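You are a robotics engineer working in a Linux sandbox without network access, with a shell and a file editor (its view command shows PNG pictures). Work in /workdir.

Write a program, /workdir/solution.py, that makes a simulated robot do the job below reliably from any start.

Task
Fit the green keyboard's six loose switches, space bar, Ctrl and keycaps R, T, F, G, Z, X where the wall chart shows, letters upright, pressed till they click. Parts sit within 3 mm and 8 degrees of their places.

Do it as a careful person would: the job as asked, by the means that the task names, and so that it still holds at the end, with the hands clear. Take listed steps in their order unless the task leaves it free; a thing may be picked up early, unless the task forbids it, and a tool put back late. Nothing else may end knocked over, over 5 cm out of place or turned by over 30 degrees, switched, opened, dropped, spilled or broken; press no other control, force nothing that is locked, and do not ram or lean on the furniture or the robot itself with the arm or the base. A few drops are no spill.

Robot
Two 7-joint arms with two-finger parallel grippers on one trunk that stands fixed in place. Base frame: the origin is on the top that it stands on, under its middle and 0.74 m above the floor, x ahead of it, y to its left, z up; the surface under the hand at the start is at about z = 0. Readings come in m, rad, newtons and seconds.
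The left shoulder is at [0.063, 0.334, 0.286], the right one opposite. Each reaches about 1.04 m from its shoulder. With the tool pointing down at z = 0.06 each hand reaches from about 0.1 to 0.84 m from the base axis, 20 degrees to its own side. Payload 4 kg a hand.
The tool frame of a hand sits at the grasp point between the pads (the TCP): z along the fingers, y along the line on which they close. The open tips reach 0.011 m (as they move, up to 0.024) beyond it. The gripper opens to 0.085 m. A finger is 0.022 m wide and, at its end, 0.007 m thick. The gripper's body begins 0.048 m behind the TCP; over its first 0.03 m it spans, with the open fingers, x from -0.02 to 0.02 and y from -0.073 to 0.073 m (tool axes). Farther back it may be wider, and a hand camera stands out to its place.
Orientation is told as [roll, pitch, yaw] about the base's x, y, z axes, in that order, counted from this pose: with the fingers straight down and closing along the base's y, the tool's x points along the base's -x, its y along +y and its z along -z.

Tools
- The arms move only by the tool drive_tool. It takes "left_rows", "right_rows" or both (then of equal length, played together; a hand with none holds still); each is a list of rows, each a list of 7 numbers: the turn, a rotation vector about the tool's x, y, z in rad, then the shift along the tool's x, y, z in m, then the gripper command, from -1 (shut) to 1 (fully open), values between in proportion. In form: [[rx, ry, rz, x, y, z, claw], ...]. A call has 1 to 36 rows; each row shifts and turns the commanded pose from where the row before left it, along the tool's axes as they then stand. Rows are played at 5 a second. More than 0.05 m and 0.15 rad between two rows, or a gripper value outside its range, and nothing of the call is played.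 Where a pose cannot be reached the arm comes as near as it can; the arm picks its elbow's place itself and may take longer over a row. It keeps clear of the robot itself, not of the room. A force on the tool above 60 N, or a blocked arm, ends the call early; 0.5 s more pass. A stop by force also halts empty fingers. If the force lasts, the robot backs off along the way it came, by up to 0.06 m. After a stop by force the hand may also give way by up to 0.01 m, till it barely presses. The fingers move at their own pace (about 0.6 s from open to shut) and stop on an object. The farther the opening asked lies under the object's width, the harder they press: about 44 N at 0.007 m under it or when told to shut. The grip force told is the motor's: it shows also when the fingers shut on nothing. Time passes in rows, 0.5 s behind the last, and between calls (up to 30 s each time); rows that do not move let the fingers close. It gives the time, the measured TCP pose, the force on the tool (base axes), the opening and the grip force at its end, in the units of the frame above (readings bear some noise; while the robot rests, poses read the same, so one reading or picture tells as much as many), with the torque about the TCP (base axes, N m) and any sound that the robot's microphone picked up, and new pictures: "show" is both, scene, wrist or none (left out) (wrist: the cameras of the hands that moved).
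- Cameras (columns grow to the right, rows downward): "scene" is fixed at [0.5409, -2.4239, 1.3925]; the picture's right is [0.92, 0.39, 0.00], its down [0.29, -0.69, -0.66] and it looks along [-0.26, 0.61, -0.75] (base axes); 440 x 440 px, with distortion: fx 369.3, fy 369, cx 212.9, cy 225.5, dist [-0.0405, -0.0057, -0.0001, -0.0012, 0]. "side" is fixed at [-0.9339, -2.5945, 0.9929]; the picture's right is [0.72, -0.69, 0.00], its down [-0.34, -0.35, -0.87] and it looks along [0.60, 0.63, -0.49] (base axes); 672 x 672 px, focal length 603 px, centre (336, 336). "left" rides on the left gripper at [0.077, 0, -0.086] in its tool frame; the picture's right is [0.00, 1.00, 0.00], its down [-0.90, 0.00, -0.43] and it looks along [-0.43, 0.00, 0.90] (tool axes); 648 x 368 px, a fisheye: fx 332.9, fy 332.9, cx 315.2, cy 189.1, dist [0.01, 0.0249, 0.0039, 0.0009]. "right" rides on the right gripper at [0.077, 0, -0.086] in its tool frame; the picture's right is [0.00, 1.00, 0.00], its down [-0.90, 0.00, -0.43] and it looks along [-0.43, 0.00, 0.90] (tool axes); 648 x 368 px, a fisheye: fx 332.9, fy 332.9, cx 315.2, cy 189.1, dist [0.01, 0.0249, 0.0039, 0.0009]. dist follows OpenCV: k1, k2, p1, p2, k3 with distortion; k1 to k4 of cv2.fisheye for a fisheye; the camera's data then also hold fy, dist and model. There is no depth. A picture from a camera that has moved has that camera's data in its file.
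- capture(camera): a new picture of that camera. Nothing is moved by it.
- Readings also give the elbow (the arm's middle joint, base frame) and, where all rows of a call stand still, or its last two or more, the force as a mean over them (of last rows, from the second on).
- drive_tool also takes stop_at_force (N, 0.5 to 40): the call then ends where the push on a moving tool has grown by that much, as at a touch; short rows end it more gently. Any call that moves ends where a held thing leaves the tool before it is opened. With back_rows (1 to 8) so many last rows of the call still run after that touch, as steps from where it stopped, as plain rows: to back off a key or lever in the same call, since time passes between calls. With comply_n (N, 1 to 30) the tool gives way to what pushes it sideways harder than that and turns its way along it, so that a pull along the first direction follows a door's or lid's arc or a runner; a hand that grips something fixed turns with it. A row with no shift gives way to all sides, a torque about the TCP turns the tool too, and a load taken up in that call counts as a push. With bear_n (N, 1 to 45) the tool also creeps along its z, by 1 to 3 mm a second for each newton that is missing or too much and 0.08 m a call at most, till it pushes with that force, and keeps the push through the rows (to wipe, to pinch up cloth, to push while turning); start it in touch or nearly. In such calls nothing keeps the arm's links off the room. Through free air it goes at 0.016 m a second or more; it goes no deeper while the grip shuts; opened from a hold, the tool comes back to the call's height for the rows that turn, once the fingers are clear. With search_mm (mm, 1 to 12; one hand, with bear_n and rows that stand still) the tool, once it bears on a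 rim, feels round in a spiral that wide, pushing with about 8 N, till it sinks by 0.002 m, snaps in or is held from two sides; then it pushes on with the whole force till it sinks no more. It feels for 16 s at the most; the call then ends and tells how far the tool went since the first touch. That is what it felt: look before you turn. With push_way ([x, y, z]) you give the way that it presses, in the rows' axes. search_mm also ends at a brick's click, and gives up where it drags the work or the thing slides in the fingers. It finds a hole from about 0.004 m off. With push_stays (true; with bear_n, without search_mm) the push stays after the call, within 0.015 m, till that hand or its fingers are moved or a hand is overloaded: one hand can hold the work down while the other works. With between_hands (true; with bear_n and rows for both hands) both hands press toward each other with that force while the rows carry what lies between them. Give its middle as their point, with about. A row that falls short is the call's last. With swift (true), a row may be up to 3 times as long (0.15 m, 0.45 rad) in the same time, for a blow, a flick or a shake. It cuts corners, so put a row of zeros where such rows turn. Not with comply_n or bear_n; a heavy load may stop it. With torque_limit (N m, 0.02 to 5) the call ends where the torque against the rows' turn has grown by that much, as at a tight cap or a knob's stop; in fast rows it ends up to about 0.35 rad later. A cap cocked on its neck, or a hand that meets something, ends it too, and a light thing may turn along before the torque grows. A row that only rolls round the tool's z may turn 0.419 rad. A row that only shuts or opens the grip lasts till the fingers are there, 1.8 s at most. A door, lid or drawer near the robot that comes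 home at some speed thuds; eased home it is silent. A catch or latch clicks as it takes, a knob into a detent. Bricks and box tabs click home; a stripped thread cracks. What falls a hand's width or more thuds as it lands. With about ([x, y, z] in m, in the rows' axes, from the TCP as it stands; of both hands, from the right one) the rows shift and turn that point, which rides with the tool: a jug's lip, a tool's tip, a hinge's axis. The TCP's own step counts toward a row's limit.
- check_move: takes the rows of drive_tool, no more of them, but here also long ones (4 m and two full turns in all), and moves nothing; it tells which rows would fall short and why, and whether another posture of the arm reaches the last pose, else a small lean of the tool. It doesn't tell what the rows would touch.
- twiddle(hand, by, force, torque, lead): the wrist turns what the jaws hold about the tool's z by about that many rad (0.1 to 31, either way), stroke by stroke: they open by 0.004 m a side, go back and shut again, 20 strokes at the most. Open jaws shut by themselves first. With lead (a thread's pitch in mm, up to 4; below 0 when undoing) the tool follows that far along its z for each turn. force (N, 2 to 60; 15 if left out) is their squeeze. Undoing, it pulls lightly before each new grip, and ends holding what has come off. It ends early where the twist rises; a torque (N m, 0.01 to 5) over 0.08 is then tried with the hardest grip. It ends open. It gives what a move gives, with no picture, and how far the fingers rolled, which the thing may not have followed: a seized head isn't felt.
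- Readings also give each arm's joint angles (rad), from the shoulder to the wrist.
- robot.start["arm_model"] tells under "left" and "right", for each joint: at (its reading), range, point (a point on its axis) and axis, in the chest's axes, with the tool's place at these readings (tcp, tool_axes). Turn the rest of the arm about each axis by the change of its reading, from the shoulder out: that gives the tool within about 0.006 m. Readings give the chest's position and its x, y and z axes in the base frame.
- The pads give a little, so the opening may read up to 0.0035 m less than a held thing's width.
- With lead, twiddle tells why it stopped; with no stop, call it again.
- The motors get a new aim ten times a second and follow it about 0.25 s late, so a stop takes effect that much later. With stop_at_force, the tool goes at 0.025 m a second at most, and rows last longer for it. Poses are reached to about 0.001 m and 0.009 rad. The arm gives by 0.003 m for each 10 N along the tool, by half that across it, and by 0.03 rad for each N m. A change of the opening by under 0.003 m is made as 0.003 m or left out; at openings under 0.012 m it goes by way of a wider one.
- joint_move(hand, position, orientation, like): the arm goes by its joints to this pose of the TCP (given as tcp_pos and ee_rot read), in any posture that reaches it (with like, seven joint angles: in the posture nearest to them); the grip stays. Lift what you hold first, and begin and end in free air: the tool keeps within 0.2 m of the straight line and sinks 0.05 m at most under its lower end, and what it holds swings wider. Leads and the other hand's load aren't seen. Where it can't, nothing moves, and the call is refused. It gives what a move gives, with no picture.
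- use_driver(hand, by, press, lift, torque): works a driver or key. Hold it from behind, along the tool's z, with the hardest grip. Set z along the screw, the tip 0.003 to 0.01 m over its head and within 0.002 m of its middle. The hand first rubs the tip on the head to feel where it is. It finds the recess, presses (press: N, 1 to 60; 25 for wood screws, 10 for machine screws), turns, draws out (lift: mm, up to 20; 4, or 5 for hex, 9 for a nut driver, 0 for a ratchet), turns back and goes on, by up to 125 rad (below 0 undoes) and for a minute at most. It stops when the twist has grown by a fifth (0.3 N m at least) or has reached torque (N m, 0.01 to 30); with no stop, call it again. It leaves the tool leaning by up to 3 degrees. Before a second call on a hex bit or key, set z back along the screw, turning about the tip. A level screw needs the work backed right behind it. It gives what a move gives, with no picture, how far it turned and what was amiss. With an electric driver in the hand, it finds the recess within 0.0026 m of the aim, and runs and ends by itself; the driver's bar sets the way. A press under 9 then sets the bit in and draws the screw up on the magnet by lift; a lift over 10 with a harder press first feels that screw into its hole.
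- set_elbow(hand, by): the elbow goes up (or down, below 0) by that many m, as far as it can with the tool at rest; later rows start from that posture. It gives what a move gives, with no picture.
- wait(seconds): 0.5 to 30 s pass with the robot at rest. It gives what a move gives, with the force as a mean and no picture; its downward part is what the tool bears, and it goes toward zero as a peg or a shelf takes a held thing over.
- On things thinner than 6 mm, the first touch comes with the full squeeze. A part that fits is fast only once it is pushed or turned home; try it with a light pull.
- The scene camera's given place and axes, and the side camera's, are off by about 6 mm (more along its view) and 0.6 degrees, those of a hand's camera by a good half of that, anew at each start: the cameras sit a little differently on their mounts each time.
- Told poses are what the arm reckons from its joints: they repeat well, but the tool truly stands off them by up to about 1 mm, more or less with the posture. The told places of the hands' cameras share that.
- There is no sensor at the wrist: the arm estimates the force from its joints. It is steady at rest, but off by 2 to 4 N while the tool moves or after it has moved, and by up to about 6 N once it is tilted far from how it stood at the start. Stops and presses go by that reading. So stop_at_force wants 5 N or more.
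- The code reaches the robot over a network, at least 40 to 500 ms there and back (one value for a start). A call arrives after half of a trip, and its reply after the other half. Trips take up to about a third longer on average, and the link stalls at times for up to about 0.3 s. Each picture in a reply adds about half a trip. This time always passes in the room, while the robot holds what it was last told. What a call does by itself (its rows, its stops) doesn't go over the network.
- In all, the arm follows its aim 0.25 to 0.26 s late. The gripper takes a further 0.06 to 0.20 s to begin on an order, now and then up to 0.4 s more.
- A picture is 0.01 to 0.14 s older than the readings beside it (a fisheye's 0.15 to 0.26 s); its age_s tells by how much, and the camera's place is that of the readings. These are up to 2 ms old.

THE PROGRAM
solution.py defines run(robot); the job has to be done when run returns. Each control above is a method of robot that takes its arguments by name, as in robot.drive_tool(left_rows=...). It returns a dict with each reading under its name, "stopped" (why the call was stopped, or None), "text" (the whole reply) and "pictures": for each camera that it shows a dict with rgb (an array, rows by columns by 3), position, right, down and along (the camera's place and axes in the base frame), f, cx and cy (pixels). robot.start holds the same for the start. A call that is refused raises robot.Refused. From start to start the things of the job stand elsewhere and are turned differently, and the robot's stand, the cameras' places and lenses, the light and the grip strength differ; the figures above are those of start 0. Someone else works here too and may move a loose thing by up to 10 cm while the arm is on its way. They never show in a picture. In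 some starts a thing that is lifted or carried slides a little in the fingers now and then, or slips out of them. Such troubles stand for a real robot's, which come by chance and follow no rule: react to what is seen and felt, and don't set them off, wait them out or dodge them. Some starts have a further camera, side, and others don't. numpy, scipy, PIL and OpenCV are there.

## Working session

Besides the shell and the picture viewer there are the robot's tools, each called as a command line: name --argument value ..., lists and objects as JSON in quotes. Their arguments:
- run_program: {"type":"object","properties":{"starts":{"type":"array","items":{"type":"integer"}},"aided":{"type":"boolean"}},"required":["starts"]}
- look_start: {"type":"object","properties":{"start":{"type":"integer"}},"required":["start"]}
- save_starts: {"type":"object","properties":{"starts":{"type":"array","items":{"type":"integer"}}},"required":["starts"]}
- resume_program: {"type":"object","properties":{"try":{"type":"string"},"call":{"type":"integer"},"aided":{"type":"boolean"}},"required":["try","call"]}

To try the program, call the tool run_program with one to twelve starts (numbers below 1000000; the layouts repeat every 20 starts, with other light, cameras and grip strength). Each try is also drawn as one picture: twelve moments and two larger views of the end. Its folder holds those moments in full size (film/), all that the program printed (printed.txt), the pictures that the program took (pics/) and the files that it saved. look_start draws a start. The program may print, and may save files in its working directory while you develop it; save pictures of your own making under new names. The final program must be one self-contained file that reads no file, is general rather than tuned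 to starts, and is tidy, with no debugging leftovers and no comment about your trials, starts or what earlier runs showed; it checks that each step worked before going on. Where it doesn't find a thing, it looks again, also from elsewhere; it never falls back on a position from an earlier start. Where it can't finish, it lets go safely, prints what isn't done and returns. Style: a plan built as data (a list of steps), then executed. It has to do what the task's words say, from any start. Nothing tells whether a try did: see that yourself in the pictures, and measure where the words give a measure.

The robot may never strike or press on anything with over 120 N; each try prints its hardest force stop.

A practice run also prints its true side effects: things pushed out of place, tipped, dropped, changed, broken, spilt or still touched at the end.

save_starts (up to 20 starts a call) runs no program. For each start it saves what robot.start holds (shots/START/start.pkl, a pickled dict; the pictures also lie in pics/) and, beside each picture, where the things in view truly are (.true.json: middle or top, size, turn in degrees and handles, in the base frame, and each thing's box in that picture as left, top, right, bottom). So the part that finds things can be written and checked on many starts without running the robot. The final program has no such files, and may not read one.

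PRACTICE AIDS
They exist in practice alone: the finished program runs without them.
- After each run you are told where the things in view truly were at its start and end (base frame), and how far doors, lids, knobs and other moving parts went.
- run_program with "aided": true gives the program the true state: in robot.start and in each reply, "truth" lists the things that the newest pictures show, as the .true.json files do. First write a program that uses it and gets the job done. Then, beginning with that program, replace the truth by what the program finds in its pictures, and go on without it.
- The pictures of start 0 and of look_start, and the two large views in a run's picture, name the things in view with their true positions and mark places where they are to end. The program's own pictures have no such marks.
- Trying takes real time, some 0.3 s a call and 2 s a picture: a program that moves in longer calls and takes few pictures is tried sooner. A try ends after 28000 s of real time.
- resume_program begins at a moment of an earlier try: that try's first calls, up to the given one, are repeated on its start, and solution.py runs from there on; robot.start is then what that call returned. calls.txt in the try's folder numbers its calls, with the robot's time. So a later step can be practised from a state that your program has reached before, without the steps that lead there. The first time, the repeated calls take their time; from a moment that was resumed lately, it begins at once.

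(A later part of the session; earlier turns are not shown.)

run_program --starts '[179,180,181,182,183,184,185,186,187,188,189,190]'

```text
start 179: the program ran to its end; ended at 1550 s after 957 calls; force stops 0; side effects: none; picture: runs/032_start179/film.png
truly, at the start (base frame, m): red key switch middle [0.326, 0.062, 0.01], turned -124.0 degrees; red key switch middle [0.327, 0.027, 0.01], turned -102.0 degrees; red key switch middle [0.329, -0.005, 0.01], turned -91.0 degrees; red key switch middle [0.359, 0.062, 0.01], turned -74.0 degrees; brown key switch middle [0.359, 0.031, 0.01], turned -78.0 degrees; brown key switch middle [0.361, -0.005, 0.01], turned -80.0 degrees; letter keycap middle [0.337, 0.202, 0.009], turned -73.0 degrees; letter keycap middle [0.333, 0.166, 0.009], turned -99.0 degrees; letter keycap middle [0.331, 0.134, 0.009], turned -78.0 degrees; letter keycap middle [0.372, 0.199, 0.009], turned -93.0 degrees; letter keycap middle [0.37, 0.164, 0.009], turned -78.0 degrees; letter keycap middle [0.365, 0.128, 0.009], turned -84.0 degrees; space bar middle [0.319, -0.215, 0.005], turned -83.0 degrees; control keycap middle [0.208, -0.175, 0.005], turned -127.0 degrees; kettle lid middle [0.561, 0.404, 0.215], turned to -0.0 degrees (shut 0.0, open 82.0); kettle middle [0.56, 0.376, 0.114], turned -90.0 degrees
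truly, at the end (base frame, m): red key switch middle [0.267, 0.006, 0.014], turned -87.0 degrees; red key switch middle [0.266, 0.044, 0.014], turned -87.0 degrees; red key switch middle [0.267, 0.025, 0.014], turned -87.0 degrees; red key switch middle [0.269, -0.023, 0.014], turned -87.0 degrees; brown key switch middle [0.27, -0.051, 0.014], turned -87.0 degrees; brown key switch middle [0.246, 0.052, 0.014], turned -87.0 degrees; letter keycap middle [0.242, 0.147, 0.028], turned -89.0 degrees; letter keycap middle [0.243, 0.128, 0.028], turned -88.0 degrees; letter keycap middle [0.223, 0.142, 0.028], turned -88.0 degrees; letter keycap middle [0.224, 0.123, 0.028], turned -87.0 degrees; letter keycap middle [0.202, 0.188, 0.028], turned -87.0 degrees; letter keycap middle [0.203, 0.169, 0.028], turned -87.0 degrees; space bar middle [0.186, 0.109, 0.028], turned -91.0 degrees; control keycap middle [0.181, 0.227, 0.028], turned -90.0 degrees; home key socket middle [0.27, -0.051, 0.007], slid to -0.0 (shut 0.0, open 0.0); page up key socket middle [0.251, -0.052, 0.007], slid to -0.0 (shut 0.0, open 0.0)
truly, parts that move: kettle lid turns from 0 (shut) to 82 (open) degrees: -0 at the start, -0 to -0 on the way, -0 at the end; desk fan vanes turns from 0 (shut) to 180 (open) degrees: 0 at the start, 0 to 0 on the way, 0 at the end; page up key socket slides from 0 (shut) to 0 (open) mm: -0 at the start, -0 to -0 on the way, -0 at the end; page down key socket slides from 0 (shut) to 0 (open) mm: -0 at the start, -0 to -0 on the way, -0 at the end; switch stem slides from 0 (shut) to 3 (open) mm: -0 at the start, -0 to 3.2 on the way, -0 at the end; back key socket slides from 0 (shut) to 0 (open) mm: -0 at the start, -0 to -0 on the way, -0 at the end; backslash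 key socket slides from 0 (shut) to 0 (open) mm: -0 at the start, -0 to -0 on the way, -0 at the end; quote key socket slides from 0 (shut) to 0 (open) mm: -0 at the start, -0 to -0 on the way, -0 at the end
fit the F keycap: something is in the fingers' way
fit the F keycap: something is in the fingers' way
fit the G keycap: the right arm stopped: stopped in row 11 (right hand): the held thing left the tool
fit the G keycap: the right arm stopped: stopped in row 1 (right hand): the held thing left the tool
fit the X keycap: something is in the fingers' way
All parts are fitted.

start 180: the program ran to its end; ended at 1800 s after 1036 calls; force stops 0; side effects: none; picture: runs/032_start180/film.png
truly, at the start (base frame, m): red key switch middle [0.388, 0.069, 0.01], turned -118.0 degrees; red key switch middle [0.392, 0.035, 0.01], turned -96.0 degrees; red key switch middle [0.398, 0.003, 0.01], turned -85.0 degrees; red key switch middle [0.42, 0.073, 0.01], turned -69.0 degrees; brown key switch middle [0.424, 0.042, 0.01], turned -72.0 degrees; brown key switch middle [0.429, 0.006, 0.01], turned -74.0 degrees; letter keycap middle [0.384, 0.22, 0.009], turned -73.0 degrees; letter keycap middle [0.38, 0.184, 0.009], turned -99.0 degrees; letter keycap middle [0.379, 0.151, 0.009], turned -78.0 degrees; letter keycap middle [0.419, 0.217, 0.009], turned -93.0 degrees; letter keycap middle [0.417, 0.182, 0.009], turned -77.0 degrees; letter keycap middle [0.413, 0.146, 0.009], turned -84.0 degrees; space bar middle [0.442, -0.115, 0.005], turned -39.0 degrees; control keycap middle [0.331, -0.145, 0.005], turned 2.0 degrees; kettle lid middle [0.611, 0.404, 0.215], turned to -0.0 degrees (shut 0.0, open 82.0); kettle middle [0.61, 0.376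, 0.114], turned -90.0 degrees
truly, at the end (base frame, m): red key switch middle [0.314, 0.045, 0.014], turned -88.0 degrees; red key switch middle [0.315, 0.026, 0.014], turned -88.0 degrees; red key switch middle [0.317, -0.022, 0.014], turned -88.0 degrees; red key switch middle [0.316, 0.007, 0.014], turned -88.0 degrees; brown key switch middle [0.318, -0.05, 0.014], turned -88.0 degrees; brown key switch middle [0.295, 0.053, 0.014], turned -88.0 degrees; letter keycap middle [0.291, 0.148, 0.028], turned -89.0 degrees; letter keycap middle [0.292, 0.129, 0.028], turned -87.0 degrees; letter keycap middle [0.272, 0.143, 0.028], turned -87.0 degrees; letter keycap middle [0.273, 0.124, 0.028], turned -87.0 degrees; letter keycap middle [0.251, 0.189, 0.028], turned -90.0 degrees; letter keycap middle [0.252, 0.17, 0.028], turned -88.0 degrees; space bar middle [0.235, 0.11, 0.028], turned -91.0 degrees; control keycap middle [0.23, 0.229, 0.028], turned -90.0 degrees; home key socket middle [0.318, -0.05, 0.007], slid to -0.0 (shut 0.0, open 0.0); page up key socket middle [0.299, -0.051, 0.007], slid to -0.0 (shut 0.0, open 0.0)
truly, parts that move: kettle lid turns from 0 (shut) to 82 (open) degrees: -0 at the start, -0 to -0 on the way, -0 at the end; back key socket slides from 0 (shut) to 0 (open) mm: -0 at the start, -0 to 0.1 on the way, -0 at the end; home key socket slides from 0 (shut) to 0 (open) mm: -0 at the start, -0 to 0.3 on the way, -0 at the end; desk fan vanes turns from 0 (shut) to 180 (open) degrees: 0 at the start, 0 to 0 on the way, 0 at the end; right key socket slides from 0 (shut) to 0 (open) mm: -0 at the start, -0 to -0 on the way, -0 at the end; end key socket slides from 0 (shut) to 0 (open) mm: -0 at the start, -0 to -0 on the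 way, -0 at the end; switch stem slides from 0 (shut) to 3 (open) mm: -0 at the start, -0 to 3.2 on the way, -0 at the end; backslash key socket slides from 0 (shut) to 0 (open) mm: -0 at the start, -0 to -0 on the way, -0 at the end
fit the red switch on -: the right arm stopped: stopped in row 7 (right hand): the held thing left the tool
fit the red switch on Back: the jaws closed on nothing
fit the red switch on Back: the jaws closed on nothing
fit the red switch on Back: the jaws closed on nothing
fit the red switch on Back: the jaws closed on nothing
fit the red switch on Back: the jaws closed on nothing
All parts are fitted.

start 181: the program ran to its end; ended at 1138 s after 590 calls; force stops 0; side effects: none; picture: runs/032_start181/film.png
truly, at the start (base frame, m): red key switch middle [0.394, 0.019, 0.01], turned -123.0 degrees; red key switch middle [0.395, -0.016, 0.01], turned -101.0 degrees; red key switch middle [0.399, -0.048, 0.01], turned -90.0 degrees; red key switch middle [0.426, 0.02, 0.01], turned -73.0 degrees; brown key switch middle [0.428, -0.011, 0.01], turned -76.0 degrees; brown key switch middle [0.43, -0.047, 0.01], turned -79.0 degrees; letter keycap middle [0.381, 0.187, 0.009], turned -65.0 degrees; letter keycap middle [0.383, 0.151, 0.009], turned -91.0 degrees; letter keycap middle [0.385, 0.118, 0.009], turned -70.0 degrees; letter keycap middle [0.416, 0.189, 0.009], turned -85.0 degrees; letter keycap middle [0.42, 0.154, 0.009], turned -70.0 degrees; letter keycap middle [0.42, 0.118, 0.009], turned -76.0 degrees; space bar middle [0.383, -0.214, 0.005], turned 96.0 degrees; control keycap middle [0.274, -0.163, 0.005], turned -98.0 degrees; kettle lid middle [0.611, 0.355, 0.215], turned to -0.0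 degrees (shut 0.0, open 82.0); kettle switch middle [0.513, 0.303, 0.038], turned to 0.0 degrees (shut 0.0, open 14.0)
truly, at the end (base frame, m): red key switch middle [0.313, -0.007, 0.014], turned -88.0 degrees; red key switch middle [0.314, -0.026, 0.014], turned -88.0 degrees; red key switch middle [0.315, -0.045, 0.014], turned -88.0 degrees; red key switch middle [0.316, -0.074, 0.014], turned -88.0 degrees; brown key switch middle [0.317, -0.102, 0.014], turned -88.0 degrees; brown key switch middle [0.294, 0.002, 0.014], turned -88.0 degrees; letter keycap middle [0.29, 0.097, 0.028], turned -86.0 degrees; letter keycap middle [0.291, 0.078, 0.028], turned -88.0 degrees; letter keycap middle [0.272, 0.091, 0.028], turned -88.0 degrees; letter keycap middle [0.272, 0.072, 0.028], turned -88.0 degrees; letter keycap middle [0.251, 0.138, 0.028], turned -88.0 degrees; letter keycap middle [0.252, 0.119, 0.028], turned -89.0 degrees; space bar middle [0.235, 0.059, 0.028], turned 89.0 degrees; control keycap middle [0.23, 0.178, 0.028], turned -91.0 degrees; home key socket middle [0.317, -0.102, 0.007], slid to -0.0 (shut 0.0, open 0.0); page up key socket middle [0.298, -0.103, 0.007], slid to -0.0 (shut 0.0, open 0.0)
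truly, parts that move: kettle lid turns from 0 (shut) to 82 (open) degrees: -0 at the start, -0 to -0 on the way, -0 at the end; kettle switch turns from 0 (shut) to 14 (open) degrees: 0 at the start, 0 to 0 on the way, 0 at the end; home key socket slides from 0 (shut) to 0 (open) mm: -0 at the start, -0 to 0.3 on the way, -0 at the end; right key socket slides from 0 (shut) to 0 (open) mm: -0 at the start, -0 to -0 on the way, -0 at the end; end key socket slides from 0 (shut) to 0 (open) mm: -0 at the start, -0 to -0 on the way, -0 at the end; back key socket slides from 0 (shut) to 0 (open) mm: -0 at the start, -0 to 0.1 on the way, 0.1 at the end; backslash key socket slides from 0 (shut) to 0 (open) mm: -0 at the start, -0 to -0 on the way, -0 at the end; quote key socket slides from 0 (shut) to 0 (open) mm: -0 at the start, -0 to -0 on the way, -0 at the end
All parts are fitted.

start 182: the program ran to its end; ended at 1014 s after 605 calls; force stops 0; side effects: none; picture: runs/032_start182/film.png
truly, at the start (base frame, m): red key switch middle [0.332, 0.058, 0.01], turned -121.0 degrees; red key switch middle [0.334, 0.023, 0.01], turned -100.0 degrees; red key switch middle [0.337, -0.009, 0.01], turned -89.0 degrees; red key switch middle [0.364, 0.059, 0.01], turned -72.0 degrees; brown key switch middle [0.366, 0.029, 0.01], turned -75.0 degrees; brown key switch middle [0.369, -0.007, 0.01], turned -77.0 degrees; letter keycap middle [0.341, 0.223, 0.009], turned -72.0 degrees; letter keycap middle [0.338, 0.187, 0.009], turned -98.0 degrees; letter keycap middle [0.337, 0.155, 0.009], turned -77.0 degrees; letter keycap middle [0.376, 0.221, 0.009], turned -92.0 degrees; letter keycap middle [0.375, 0.186, 0.009], turned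 -77.0 degrees; letter keycap middle [0.371, 0.15, 0.009], turned -83.0 degrees; space bar middle [0.264, -0.179, 0.005], turned 64.0 degrees; control keycap middle [0.188, -0.232, 0.005], turned -57.0 degrees; kettle lid middle [0.561, 0.404, 0.215], turned to -0.0 degrees (shut 0.0, open 82.0); kettle middle [0.56, 0.376, 0.114], turned -90.0 degrees
truly, at the end (base frame, m): red key switch middle [0.265, 0.044, 0.014], turned -88.0 degrees; red key switch middle [0.268, -0.023, 0.014], turned -88.0 degrees; red key switch middle [0.266, 0.025, 0.014], turned -88.0 degrees; red key switch middle [0.267, 0.006, 0.014], turned -88.0 degrees; brown key switch middle [0.269, -0.051, 0.014], turned -88.0 degrees; brown key switch middle [0.246, 0.053, 0.014], turned -88.0 degrees; letter keycap middle [0.242, 0.148, 0.028], turned -93.0 degrees; letter keycap middle [0.243, 0.129, 0.028], turned -88.0 degrees; letter keycap middle [0.224, 0.142, 0.028], turned -88.0 degrees; letter keycap middle [0.224, 0.123, 0.028], turned -88.0 degrees; letter keycap middle [0.203, 0.189, 0.028], turned -89.0 degrees; letter keycap middle [0.203, 0.17, 0.028], turned -88.0 degrees; space bar middle [0.187, 0.11, 0.028], turned 89.0 degrees; control keycap middle [0.182, 0.228, 0.028], turned -91.0 degrees; home key socket middle [0.269, -0.051, 0.007], slid to -0.0 (shut 0.0, open 0.0); page up key socket middle [0.25, -0.052, 0.007], slid to -0.0 (shut 0.0, open 0.0)
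truly, parts that move: kettle lid turns from 0 (shut) to 82 (open) degrees: -0 at the start, -0 to -0 on the way, -0 at the end; desk fan vanes turns from 0 (shut) to 180 (open) degrees: 0 at the start, 0 to 0 on the way, 0 at the end; page up key socket slides from 0 (shut) to 0 (open) mm: -0 at the start, -0 to -0 on the way, -0 at the end; page down key socket slides from 0 (shut) to 0 (open) mm: -0 at the start, -0 to -0 on the way, -0 at the end; switch stem slides from 0 (shut) to 3 (open) mm: -0 at the start, -0 to 3.2 on the way, -0 at the end; back key socket slides from 0 (shut) to 0 (open) mm: -0 at the start, -0 to 0.3 on the way, -0 at the end; backslash key socket slides from 0 (shut) to 0 (open) mm: -0 at the start, -0 to -0 on the way, -0 at the end; quote key socket slides from 0 (shut) to 0 (open) mm: -0 at the start, -0 to -0 on the way, -0 at the end
All parts are fitted.

start 183: the program ran to its end; ended at 1059 s after 641 calls; force stops 0; side effects: none; picture: runs/032_start183/film.png
truly, at the start (base frame, m): red key switch middle [0.387, -0.013, 0.01], turned -133.0 degrees; red key switch middle [0.383, -0.047, 0.01], turned -111.0 degrees; red key switch middle [0.38, -0.079, 0.01], turned -100.0 degrees; red key switch middle [0.419, -0.017, 0.01], turned -83.0 degrees; brown key switch middle [0.416, -0.048, 0.01], turned -86.0 degrees; brown key switch middle [0.411, -0.084, 0.01], turned -89.0 degrees; letter keycap middle [0.393, 0.18, 0.009], turned -69.0 degrees; letter keycap middle [0.392, 0.144, 0.009], turned -95.0 degrees; letter keycap middle [0.392, 0.111, 0.009], turned -74.0 degrees; letter keycap middle [0.427, 0.18, 0.009], turned -89.0 degrees; letter keycap middle [0.429, 0.145, 0.009],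 turned -73.0 degrees; letter keycap middle [0.427, 0.109, 0.009], turned -80.0 degrees; space bar middle [0.216, -0.218, 0.005], turned 51.0 degrees; control keycap middle [0.356, -0.191, 0.005], turned 108.0 degrees; kettle lid middle [0.611, 0.354, 0.215], turned to -0.0 degrees (shut 0.0, open 82.0); mug middle [0.375, 0.305, 0.048], turned -105.0 degrees
truly, at the end (base frame, m): red key switch middle [0.316, -0.025, 0.014], turned -87.0 degrees; red key switch middle [0.315, -0.006, 0.014], turned -87.0 degrees; red key switch middle [0.317, -0.044, 0.014], turned -87.0 degrees; red key switch middle [0.318, -0.072, 0.014], turned -87.0 degrees; brown key switch middle [0.319, -0.101, 0.014], turned -87.0 degrees; brown key switch middle [0.296, 0.003, 0.014], turned -87.0 degrees; letter keycap middle [0.291, 0.098, 0.028], turned -87.0 degrees; letter keycap middle [0.292, 0.079, 0.028], turned -88.0 degrees; letter keycap middle [0.273, 0.092, 0.028], turned -88.0 degrees; letter keycap middle [0.273, 0.073, 0.028], turned -87.0 degrees; letter keycap middle [0.251, 0.139, 0.028], turned -88.0 degrees; letter keycap middle [0.252, 0.12, 0.028], turned -88.0 degrees; space bar middle [0.236, 0.06, 0.028], turned -90.0 degrees; control keycap middle [0.231, 0.178, 0.028], turned -90.0 degrees; home key socket middle [0.319, -0.101, 0.007], slid to -0.0 (shut 0.0, open 0.0); page up key socket middle [0.3, -0.102, 0.007], slid to -0.0 (shut 0.0, open 0.0)
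truly, parts that move: kettle lid turns from 0 (shut) to 82 (open) degrees: -0 at the start, -0 to -0 on the way, -0 at the end; home key socket slides from 0 (shut) to 0 (open) mm: -0 at the start, -0 to -0 on the way, -0 at the end; back key socket slides from 0 (shut) to 0 (open) mm: -0 at the start, -0 to -0 on the way, -0 at the end; right key socket slides from 0 (shut) to 0 (open) mm: -0 at the start, -0 to -0 on the way, -0 at the end; end key socket slides from 0 (shut) to 0 (open) mm: -0 at the start, -0 to -0 on the way, -0 at the end; backslash key socket slides from 0 (shut) to 0 (open) mm: -0 at the start, -0 to -0 on the way, -0 at the end; quote key socket slides from 0 (shut) to 0 (open) mm: -0 at the start, -0 to -0 on the way, -0 at the end; shift key socket slides from 0 (shut) to 0 (open) mm: -0 at the start, -0 to -0 on the way, -0 at the end
fit the red switch on 0: the jaws did not close on the part
fit the red switch on Back: the jaws did not close on the part
All parts are fitted.

start 184: the program ran to its end; ended at 889 s after 589 calls; force stops 0; side effects: none; picture: runs/032_start184/film.png
truly, at the start (base frame, m): red key switch middle [0.382, 0.013, 0.01], turned -120.0 degrees; red key switch middle [0.384, -0.021, 0.01], turned -99.0 degrees; red key switch middle [0.388, -0.053, 0.01], turned -88.0 degrees; red key switch middle [0.414, 0.015, 0.01], turned -71.0 degrees; brown key switch middle [0.417, -0.015, 0.01], turned -74.0 degrees; brown key switch middle [0.42, -0.051, 0.01], turned -76.0 degrees; letter keycap middle [0.382, 0.167, 0.009], turned -67.0 degrees; letter keycap middle [0.382, 0.131, 0.009], turned -93.0 degrees; letter keycap middle [0.384, 0.099, 0.009], turned -72.0 degrees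; letter keycap middle [0.417, 0.168, 0.009], turned -87.0 degrees; letter keycap middle [0.419, 0.133, 0.009], turned -71.0 degrees; letter keycap middle [0.418, 0.097, 0.009], turned -78.0 degrees; space bar middle [0.381, -0.203, 0.005], turned 90.0 degrees; control keycap middle [0.279, -0.307, 0.005], turned 53.0 degrees; kettle lid middle [0.611, 0.354, 0.215], turned to -0.0 degrees (shut 0.0, open 82.0); keycap middle [0.52, -0.08, 0.028], turned -81.0 degrees
truly, at the end (base frame, m): red key switch middle [0.316, -0.005, 0.014], turned -87.0 degrees; red key switch middle [0.317, -0.024, 0.014], turned -87.0 degrees; red key switch middle [0.317, -0.043, 0.014], turned -87.0 degrees; red key switch middle [0.319, -0.071, 0.014], turned -87.0 degrees; brown key switch middle [0.32, -0.1, 0.014], turned -87.0 degrees; brown key switch middle [0.296, 0.004, 0.014], turned -87.0 degrees; letter keycap middle [0.292, 0.099, 0.028], turned -86.0 degrees; letter keycap middle [0.293, 0.08, 0.028], turned -88.0 degrees; letter keycap middle [0.273, 0.093, 0.028], turned -87.0 degrees; letter keycap middle [0.274, 0.074, 0.028], turned -87.0 degrees; letter keycap middle [0.252, 0.14, 0.028], turned -87.0 degrees; letter keycap middle [0.253, 0.121, 0.028], turned -87.0 degrees; space bar middle [0.237, 0.061, 0.028], turned 89.0 degrees; control keycap middle [0.231, 0.179, 0.028], turned -91.0 degrees; home key socket middle [0.32, -0.1, 0.007], slid to -0.0 (shut 0.0, open 0.0); page up key socket middle [0.301, -0.1, 0.007], slid to -0.0 (shut 0.0, open 0.0)
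truly, parts that move: kettle lid turns from 0 (shut) to 82 (open) degrees: -0 at the start, -0 to -0 on the way, -0 at the end; home key socket slides from 0 (shut) to 0 (open) mm: -0 at the start, -0 to -0 on the way, -0 at the end; right key socket slides from 0 (shut) to 0 (open) mm: -0 at the start, -0 to -0 on the way, -0 at the end; end key socket slides from 0 (shut) to 0 (open) mm: -0 at the start, -0 to -0 on the way, -0 at the end; back key socket slides from 0 (shut) to 0 (open) mm: -0 at the start, -0 to -0 on the way, -0 at the end; backslash key socket slides from 0 (shut) to 0 (open) mm: -0 at the start, -0 to -0 on the way, -0 at the end; quote key socket slides from 0 (shut) to 0 (open) mm: -0 at the start, -0 to -0 on the way, -0 at the end; shift key socket slides from 0 (shut) to 0 (open) mm: -0 at the start, -0 to -0 on the way, -0 at the end
All parts are fitted.

start 185: the program ran to its end; ended at 949 s after 621 calls; force stops 0; side effects: none; picture: runs/032_start185/film.png
truly, at the start (base frame, m): red key switch middle [0.335, -0.026, 0.01], turned -115.0 degrees; red key switch middle [0.341, -0.061, 0.01], turned -93.0 degrees; red key switch middle [0.349, -0.092, 0.01], turned -82.0 degrees; red key switch middle [0.367, -0.021, 0.01], turned -65.0 degrees; brown key switch middle [0.373, -0.051, 0.01], turned -68.0 degrees; brown key switch middle [0.38, -0.087, 0.01], turned -71.0 degrees; letter keycap middle [0.327, 0.175, 0.009], turned -68.0 degrees; letter keycap middle [0.327, 0.139, 0.009], turned -94.0 degrees; letter keycap middle [0.328, 0.106, 0.009], turned -73.0 degrees; letter keycap middle [0.362, 0.175, 0.009], turned -88.0 degrees; letter keycap middle [0.364, 0.14, 0.009], turned -73.0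 degrees; letter keycap middle [0.362, 0.104, 0.009], turned -79.0 degrees; space bar middle [0.245, -0.249, 0.005], turned -45.0 degrees; control keycap middle [0.319, -0.165, 0.005], turned 132.0 degrees; kettle lid middle [0.561, 0.355, 0.215], turned to -0.0 degrees (shut 0.0, open 82.0); kettle middle [0.56, 0.327, 0.114], turned -90.0 degrees
truly, at the end (base frame, m): red key switch middle [0.264, -0.005, 0.014], turned -88.0 degrees; red key switch middle [0.264, -0.024, 0.014], turned -88.0 degrees; red key switch middle [0.265, -0.043, 0.014], turned -88.0 degrees; red key switch middle [0.266, -0.072, 0.014], turned -88.0 degrees; brown key switch middle [0.267, -0.1, 0.014], turned -88.0 degrees; brown key switch middle [0.244, 0.003, 0.014], turned -88.0 degrees; letter keycap middle [0.241, 0.098, 0.028], turned -87.0 degrees; letter keycap middle [0.242, 0.079, 0.028], turned -88.0 degrees; letter keycap middle [0.222, 0.093, 0.028], turned -88.0 degrees; letter keycap middle [0.223, 0.074, 0.028], turned -88.0 degrees; letter keycap middle [0.201, 0.14, 0.028], turned -87.0 degrees; letter keycap middle [0.202, 0.121, 0.028], turned -90.0 degrees; space bar middle [0.185, 0.061, 0.028], turned -91.0 degrees; control keycap middle [0.181, 0.179, 0.028], turned -91.0 degrees; home key socket middle [0.267, -0.1, 0.007], slid to -0.0 (shut 0.0, open 0.0); back key socket middle [0.266, -0.072, 0.007], slid to -0.0 (shut 0.0, open 0.0)
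truly, parts that move: kettle lid turns from 0 (shut) to 82 (open) degrees: -0 at the start, -0 to -0 on the way, -0 at the end; desk fan vanes turns from 0 (shut) to 180 (open) degrees: 0 at the start, 0 to 0 on the way, 0 at the end; page up key socket slides from 0 (shut) to 0 (open) mm: -0 at the start, -0 to -0 on the way, -0 at the end; page down key socket slides from 0 (shut) to 0 (open) mm: -0 at the start, -0 to -0 on the way, -0 at the end; switch stem slides from 0 (shut) to 3 (open) mm: -0 at the start, -0 to 3.2 on the way, -0 at the end; back key socket slides from 0 (shut) to 0 (open) mm: -0 at the start, -0 to -0 on the way, -0 at the end; backslash key socket slides from 0 (shut) to 0 (open) mm: -0 at the start, -0 to -0 on the way, -0 at the end; quote key socket slides from 0 (shut) to 0 (open) mm: -0 at the start, -0 to -0 on the way, -0 at the end
fit the R keycap: something is in the fingers' way
All parts are fitted.

start 186: the program ran to its end; ended at 1319 s after 887 calls; force stops 0; side effects: none; picture: runs/032_start186/film.png
truly, at the start (base frame, m): red key switch middle [0.386, -0.007, 0.01], turned -127.0 degrees; red key switch middle [0.385, -0.041, 0.01], turned -105.0 degrees; red key switch middle [0.386, -0.074, 0.01], turned -94.0 degrees; red key switch middle [0.419, -0.008, 0.01], turned -78.0 degrees; brown key switch middle [0.418, -0.039, 0.01], turned -81.0 degrees; brown key switch middle [0.417, -0.075, 0.01], turned -83.0 degrees; letter keycap middle [0.382, 0.145, 0.009], turned -71.0 degrees; letter keycap middle [0.38, 0.109, 0.009], turned -96.0 degrees; letter keycap middle [0.38, 0.077, 0.009], turned -75.0 degrees; letter keycap middle [0.417, 0.144, 0.009], turned -91.0 degrees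; letter keycap middle [0.417, 0.109, 0.009], turned -75.0 degrees; letter keycap middle [0.414, 0.073, 0.009], turned -81.0 degrees; space bar middle [0.239, -0.323, 0.005], turned -97.0 degrees; control keycap middle [0.259, -0.176, 0.005], turned 153.0 degrees; kettle lid middle [0.611, 0.354, 0.215], turned to -0.0 degrees (shut 0.0, open 82.0); lid middle [0.71, 0.15, 0.21], turned -90.0 degrees
truly, at the end (base frame, m): red key switch middle [0.316, -0.008, 0.014], turned -88.0 degrees; red key switch middle [0.317, -0.027, 0.014], turned -87.0 degrees; red key switch middle [0.318, -0.046, 0.014], turned -87.0 degrees; red key switch middle [0.319, -0.074, 0.014], turned -87.0 degrees; brown key switch middle [0.32, -0.102, 0.014], turned -88.0 degrees; brown key switch middle [0.297, 0.001, 0.014], turned -87.0 degrees; letter keycap middle [0.292, 0.096, 0.028], turned -88.0 degrees; letter keycap middle [0.293, 0.077, 0.028], turned -88.0 degrees; letter keycap middle [0.274, 0.09, 0.028], turned -88.0 degrees; letter keycap middle [0.274, 0.071, 0.028], turned -88.0 degrees; letter keycap middle [0.253, 0.137, 0.028], turned -88.0 degrees; letter keycap middle [0.253, 0.118, 0.028], turned -87.0 degrees; space bar middle [0.237, 0.058, 0.028], turned 89.0 degrees; control keycap middle [0.232, 0.177, 0.028], turned -90.0 degrees; home key socket middle [0.32, -0.102, 0.007], slid to -0.0 (shut 0.0, open 0.0); page up key socket middle [0.301, -0.103, 0.007], slid to -0.0 (shut 0.0, open 0.0)
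truly, parts that move: kettle lid turns from 0 (shut) to 82 (open) degrees: -0 at the start, -0 to -0 on the way, -0 at the end; home key socket slides from 0 (shut) to 0 (open) mm: -0 at the start, -0 to -0 on the way, -0 at the end; right key socket slides from 0 (shut) to 0 (open) mm: -0 at the start, -0 to -0 on the way, -0 at the end; end key socket slides from 0 (shut) to 0 (open) mm: -0 at the start, -0 to -0 on the way, -0 at the end; switch stem slides from 0 (shut) to 3 (open) mm: -0 at the start, -0 to 3.2 on the way, -0 at the end; back key socket slides from 0 (shut) to 0 (open) mm: -0 at the start, -0 to 0.1 on the way, -0 at the end; backslash key socket slides from 0 (shut) to 0 (open) mm: -0 at the start, -0 to -0 on the way, -0 at the end; quote key socket slides from 0 (shut) to 0 (open) mm: -0 at the start, -0 to -0 on the way, -0 at the end
fit the brown switch on Home: Home did not click home
All parts are fitted.

start 187: the program ran to its end; ended at 964 s after 627 calls; force stops 0; side effects: none; picture: runs/032_start187/film.png
truly, at the start (base frame, m): red key switch middle [0.35, 0.025, 0.01], turned -121.0 degrees; red key switch middle [0.352, -0.009, 0.01], turned -99.0 degrees; red key switch middle [0.356, -0.042, 0.01], turned -88.0 degrees; red key switch middle [0.382, 0.027, 0.01], turned -72.0 degrees; brown key switch middle [0.385, -0.004, 0.01], turned -75.0 degrees; brown key switch middle [0.388, -0.04, 0.01], turned -77.0 degrees; letter keycap middle [0.326, 0.186, 0.009], turned -69.0 degrees; letter keycap middle [0.325, 0.15, 0.009], turned -95.0 degrees; letter keycap middle [0.325, 0.118, 0.009], turned -74.0 degrees; letter keycap middle [0.361, 0.186, 0.009], turned -89.0 degrees; letter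 keycap middle [0.362, 0.151, 0.009], turned -74.0 degrees; letter keycap middle [0.36, 0.115, 0.009], turned -80.0 degrees; space bar middle [0.21, -0.184, 0.005], turned 88.0 degrees; control keycap middle [0.335, -0.101, 0.005], turned 112.0 degrees; kettle lid middle [0.561, 0.405, 0.215], turned to -0.0 degrees (shut 0.0, open 82.0); kettle middle [0.56, 0.377, 0.114], turned -90.0 degrees
truly, at the end (base frame, m): red key switch middle [0.263, 0.043, 0.014], turned -88.0 degrees; red key switch middle [0.263, 0.024, 0.014], turned -88.0 degrees; red key switch middle [0.264, 0.005, 0.014], turned -88.0 degrees; red key switch middle [0.265, -0.023, 0.014], turned -88.0 degrees; brown key switch middle [0.266, -0.052, 0.014], turned -88.0 degrees; brown key switch middle [0.243, 0.052, 0.014], turned -88.0 degrees; letter keycap middle [0.24, 0.147, 0.028], turned -89.0 degrees; letter keycap middle [0.241, 0.128, 0.028], turned -90.0 degrees; letter keycap middle [0.221, 0.141, 0.028], turned -88.0 degrees; letter keycap middle [0.222, 0.122, 0.028], turned -90.0 degrees; letter keycap middle [0.201, 0.188, 0.028], turned -89.0 degrees; letter keycap middle [0.201, 0.169, 0.028], turned -90.0 degrees; space bar middle [0.184, 0.109, 0.028], turned 88.0 degrees; control keycap middle [0.18, 0.228, 0.028], turned -91.0 degrees; home key socket middle [0.266, -0.052, 0.007], slid to -0.0 (shut 0.0, open 0.0); page up key socket middle [0.247, -0.053, 0.007], slid to -0.0 (shut 0.0, open 0.0)
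truly, parts that move: kettle lid turns from 0 (shut) to 82 (open) degrees: -0 at the start, -0 to -0 on the way, -0 at the end; desk fan vanes turns from 0 (shut) to 180 (open) degrees: 0 at the start, 0 to 0 on the way, 0 at the end; page up key socket slides from 0 (shut) to 0 (open) mm: -0 at the start, -0 to -0 on the way, -0 at the end; page down key socket slides from 0 (shut) to 0 (open) mm: -0 at the start, -0 to -0 on the way, -0 at the end; back key socket slides from 0 (shut) to 0 (open) mm: -0 at the start, -0 to -0 on the way, -0 at the end; home key socket slides from 0 (shut) to 0 (open) mm: -0 at the start, -0 to -0 on the way, -0 at the end; quote key socket slides from 0 (shut) to 0 (open) mm: -0 at the start, -0 to -0 on the way, -0 at the end; close bracket key socket slides from 0 (shut) to 0 (open) mm: -0 at the start, -0 to -0 on the way, -0 at the end
All parts are fitted.

start 188: the program ran to its end; ended at 2421 s after 1575 calls; force stops 0; side effects: none; picture: runs/032_start188/film.png
truly, at the start (base frame, m): red key switch middle [0.336, 0.091, 0.01], turned -122.0 degrees; red key switch middle [0.338, 0.057, 0.01], turned -100.0 degrees; red key switch middle [0.341, 0.024, 0.01], turned -89.0 degrees; red key switch middle [0.368, 0.092, 0.01], turned -73.0 degrees; brown key switch middle [0.37, 0.062, 0.01], turned -76.0 degrees; brown key switch middle [0.373, 0.025, 0.01], turned -78.0 degrees; letter keycap middle [0.34, 0.255, 0.009], turned -67.0 degrees; letter keycap middle [0.341, 0.219, 0.009], turned -92.0 degrees; letter keycap middle [0.343, 0.186, 0.009], turned -71.0 degrees; letter keycap middle [0.375, 0.256, 0.009], turned -87.0 degrees; letter keycap middle [0.378, 0.221, 0.009],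 turned -71.0 degrees; letter keycap middle [0.377, 0.185, 0.009], turned -77.0 degrees; space bar middle [0.192, -0.129, 0.005], turned 28.0 degrees; control keycap middle [0.296, -0.113, 0.005], turned -111.0 degrees; kettle lid middle [0.561, 0.454, 0.215], turned to -0.0 degrees (shut 0.0, open 82.0); desk fan vanes middle [0.504, 0.712, 0.265], turned to 0.0 degrees (shut 0.0, open 180.0)
truly, at the end (base frame, m): red key switch middle [0.265, 0.06, 0.014], turned -89.0 degrees; red key switch middle [0.264, 0.079, 0.014], turned -89.0 degrees; red key switch middle [0.264, 0.098, 0.014], turned -89.0 degrees; red key switch middle [0.265, 0.032, 0.014], turned -89.0 degrees; brown key switch middle [0.244, 0.107, 0.014], turned -89.0 degrees; brown key switch middle [0.266, 0.003, 0.014], turned -179.0 degrees; letter keycap middle [0.242, 0.202, 0.028], turned -89.0 degrees; letter keycap middle [0.243, 0.183, 0.028], turned -89.0 degrees; letter keycap middle [0.223, 0.197, 0.028], turned -89.0 degrees; letter keycap middle [0.224, 0.178, 0.028], turned -89.0 degrees; letter keycap middle [0.203, 0.244, 0.028], turned -88.0 degrees; letter keycap middle [0.204, 0.225, 0.028], turned -89.0 degrees; space bar middle [0.186, 0.165, 0.028], turned 88.0 degrees; control keycap middle [0.183, 0.284, 0.028], turned -91.0 degrees; home key socket middle [0.266, 0.003, 0.007], slid to -0.0 (shut 0.0, open 0.0); page up key socket middle [0.247, 0.003, 0.007], slid to -0.0 (shut 0.0, open 0.0)
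truly, parts that move: kettle lid turns from 0 (shut) to 82 (open) degrees: -0 at the start, -0 to -0 on the way, -0 at the end; desk fan vanes turns from 0 (shut) to 180 (open) degrees: 0 at the start, 0 to 0 on the way, 0 at the end; volume down button slides from 0 (shut) to 2 (open) mm: -0 at the start, -0 to -0 on the way, -0 at the end; page down key socket slides from 0 (shut) to 0 (open) mm: -0 at the start, -0 to -0 on the way, -0 at the end; page up key socket slides from 0 (shut) to 0 (open) mm: -0 at the start, -0 to -0 on the way, -0 at the end; back key socket slides from 0 (shut) to 0 (open) mm: -0 at the start, -0 to -0 on the way, -0 at the end; home key socket slides from 0 (shut) to 0 (open) mm: -0 at the start, -0 to -0 on the way, -0 at the end; quote key socket slides from 0 (shut) to 0 (open) mm: -0 at the start, -0 to -0 on the way, -0 at the end
fit the red switch on Back: the jaws did not close on the part
fit the brown switch on Home: the right arm stopped: stopped in row 5 (right hand): the held thing left the tool
fit the brown switch on Home: the fingers cannot get down the sides of the part
fit the brown switch on Home: the right arm stopped: stopped in row 2 (right hand): the held thing left the tool
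fit the brown switch on Home: the right arm stopped: stopped in row 8 (right hand): the held thing left the tool
fit the brown switch on Home: the right arm stopped: stopped in row 2 (right hand): the held thing left the tool
fit the R keycap: something is in the fingers' way
fit the R keycap: the right arm stopped: stopped in row 4 (right hand): the held thing left the tool
All parts are fitted.

start 189: the program ran to its end; ended at 1064 s after 635 calls; force stops 0; side effects: none; picture: runs/032_start189/film.png
truly, at the start (base frame, m): red key switch middle [0.382, 0.011, 0.01], turned -115.0 degrees; red key switch middle [0.387, -0.023, 0.01], turned -93.0 degrees; red key switch middle [0.395, -0.055, 0.01], turned -82.0 degrees; red key switch middle [0.414, 0.016, 0.01], turned -66.0 degrees; brown key switch middle [0.419, -0.014, 0.01], turned -69.0 degrees; brown key switch middle [0.426, -0.05, 0.01], turned -71.0 degrees; letter keycap middle [0.385, 0.18, 0.009], turned -65.0 degrees; letter keycap middle [0.386, 0.144, 0.009], turned -91.0 degrees; letter keycap middle [0.389, 0.111, 0.009], turned -70.0 degrees; letter keycap middle [0.419, 0.182, 0.009], turned -85.0 degrees; letter keycap middle [0.423, 0.147, 0.009], turned -69.0 degrees; letter keycap middle [0.424, 0.111, 0.009], turned -76.0 degrees; space bar middle [0.206, -0.225, 0.005], turned -1.0 degrees; control keycap middle [0.319, -0.154, 0.005], turned -74.0 degrees; kettle lid middle [0.611, 0.354, 0.215], turned to -0.0 degrees (shut 0.0, open 82.0); kettle switch middle [0.513, 0.302, 0.038], turned to 0.0 degrees (shut 0.0, open 14.0)
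truly, at the end (base frame, m): red key switch middle [0.315, -0.006, 0.014], turned -88.0 degrees; red key switch middle [0.316, -0.025, 0.014], turned -88.0 degrees; red key switch middle [0.317, -0.044, 0.014], turned -88.0 degrees; red key switch middle [0.318, -0.072, 0.014], turned -88.0 degrees; brown key switch middle [0.319, -0.101, 0.014], turned -88.0 degrees; brown key switch middle [0.296, 0.003, 0.014], turned -88.0 degrees; letter keycap middle [0.292, 0.098, 0.028], turned -88.0 degrees; letter keycap middle [0.293, 0.079, 0.028], turned -89.0 degrees; letter keycap middle [0.273, 0.093, 0.028], turned -89.0 degrees; letter keycap middle [0.274, 0.074, 0.028], turned -88.0 degrees; letter keycap middle [0.253, 0.139, 0.028], turned -88.0 degrees; letter keycap middle [0.253, 0.12, 0.028], turned -88.0 degrees; space bar middle [0.237, 0.06, 0.028], turned 89.0 degrees; control keycap middle [0.232, 0.179, 0.028], turned -91.0 degrees; home key socket middle [0.319, -0.101, 0.007], slid to -0.0 (shut 0.0, open 0.0); page up key socket middle [0.3, -0.101, 0.007], slid to -0.0 (shut 0.0, open 0.0)
truly, parts that move: kettle lid turns from 0 (shut) to 82 (open) degrees: -0 at the start, -0 to -0 on the way, -0 at the end; kettle switch turns from 0 (shut) to 14 (open) degrees: 0 at the start, 0 to 0 on the way, 0 at the end; back key socket slides from 0 (shut) to 0 (open) mm: -0 at the start, -0 to -0 on the way, -0 at the end; home key socket slides from 0 (shut) to 0 (open) mm: -0 at the start, -0 to -0 on the way, -0 at the end; right key socket slides from 0 (shut) to 0 (open) mm: -0 at the start, -0 to -0 on the way, -0 at the end; end key socket slides from 0 (shut) to 0 (open) mm: -0 at the start, -0 to -0 on the way, -0 at the end; switch stem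 slides from 0 (shut) to 3 (open) mm: -0 at the start, -0 to 3.2 on the way, -0 at the end; backslash key socket slides from 0 (shut) to 0 (open) mm: -0 at the start, -0 to -0 on the way, -0 at the end
All parts are fitted.

start 190: the program ran to its end; ended at 982 s after 563 calls; force stops 0; side effects: none; picture: runs/032_start190/film.png
truly, at the start (base frame, m): red key switch middle [0.338, 0.119, 0.01], turned -118.0 degrees; red key switch middle [0.342, 0.085, 0.01], turned -96.0 degrees; red key switch middle [0.348, 0.053, 0.01], turned -85.0 degrees; red key switch middle [0.37, 0.123, 0.01], turned -69.0 degrees; brown key switch middle [0.374, 0.092, 0.01], turned -72.0 degrees; brown key switch middle [0.379, 0.056, 0.01], turned -74.0 degrees; letter keycap middle [0.339, 0.262, 0.009], turned -73.0 degrees; letter keycap middle [0.336, 0.226, 0.009], turned -99.0 degrees; letter keycap middle [0.334, 0.193, 0.009], turned -78.0 degrees; letter keycap middle [0.374, 0.259, 0.009], turned -93.0 degrees; letter keycap middle [0.373, 0.224, 0.009], turned -77.0 degrees; letter keycap middle [0.368, 0.188, 0.009], turned -84.0 degrees; space bar middle [0.344, -0.068, 0.005], turned -112.0 degrees; control keycap middle [0.258, -0.06, 0.005], turned 119.0 degrees; kettle lid middle [0.561, 0.454, 0.215], turned to -0.0 degrees (shut 0.0, open 82.0); kettle middle [0.56, 0.426, 0.114], turned -90.0 degrees
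truly, at the end (base frame, m): red key switch middle [0.269, 0.056, 0.014], turned -87.0 degrees; red key switch middle [0.268, 0.075, 0.014], turned -87.0 degrees; red key switch middle [0.267, 0.094, 0.014], turned -87.0 degrees; red key switch middle [0.27, 0.027, 0.014], turned -87.0 degrees; brown key switch middle [0.248, 0.102, 0.014], turned -87.0 degrees; brown key switch middle [0.272, -0.001, 0.014], turned -87.0 degrees; letter keycap middle [0.243, 0.197, 0.028], turned -92.0 degrees; letter keycap middle [0.244, 0.178, 0.028], turned -88.0 degrees; letter keycap middle [0.224, 0.192, 0.028], turned -89.0 degrees; letter keycap middle [0.225, 0.173, 0.028], turned -88.0 degrees; letter keycap middle [0.203, 0.238, 0.028], turned -89.0 degrees; letter keycap middle [0.204, 0.219, 0.028], turned -88.0 degrees; space bar middle [0.188, 0.159, 0.028], turned -91.0 degrees; control keycap middle [0.182, 0.277, 0.028], turned -90.0 degrees; home key socket middle [0.272, -0.001, 0.007], slid to -0.0 (shut 0.0, open 0.0); page up key socket middle [0.253, -0.002, 0.007], slid to -0.0 (shut 0.0, open 0.0)
truly, parts that move: kettle lid turns from 0 (shut) to 82 (open) degrees: -0 at the start, -0 to -0 on the way, -0 at the end; desk fan vanes turns from 0 (shut) to 180 (open) degrees: 0 at the start, 0 to 0 on the way, 0 at the end; volume down button slides from 0 (shut) to 2 (open) mm: -0 at the start, -0 to -0 on the way, -0 at the end; page down key socket slides from 0 (shut) to 0 (open) mm: -0 at the start, -0 to -0 on the way, -0 at the end; page up key socket slides from 0 (shut) to 0 (open) mm: -0 at the start, -0 to -0 on the way, -0 at the end; switch stem slides from 0 (shut) to 3 (open) mm: -0 at the start, -0 to 3.2 on the way, -0 at the end;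 back key socket slides from 0 (shut) to 0 (open) mm: -0 at the start, -0 to -0 on the way, -0 at the end; home key socket slides from 0 (shut) to 0 (open) mm: -0 at the start, -0 to -0 on the way, -0 at the end
All parts are fitted.
```

```bash
cd /workdir; md5sum solution.py; cmp solution.py runs/032_start188/solution.py && echo same as run 032; ls runs/032_start188/film
```

```text
55a57451eb39a8b4c567c1e121a2ea99  solution.py
same as run 032
00_0s.png
01_66s.png
02_116s.png
03_233s.png
04_366s.png
05_579s.png
06_803s.png
07_992s.png
08_1226s.png
09_1673s.png
10_2059s.png
11_2421s.png
```

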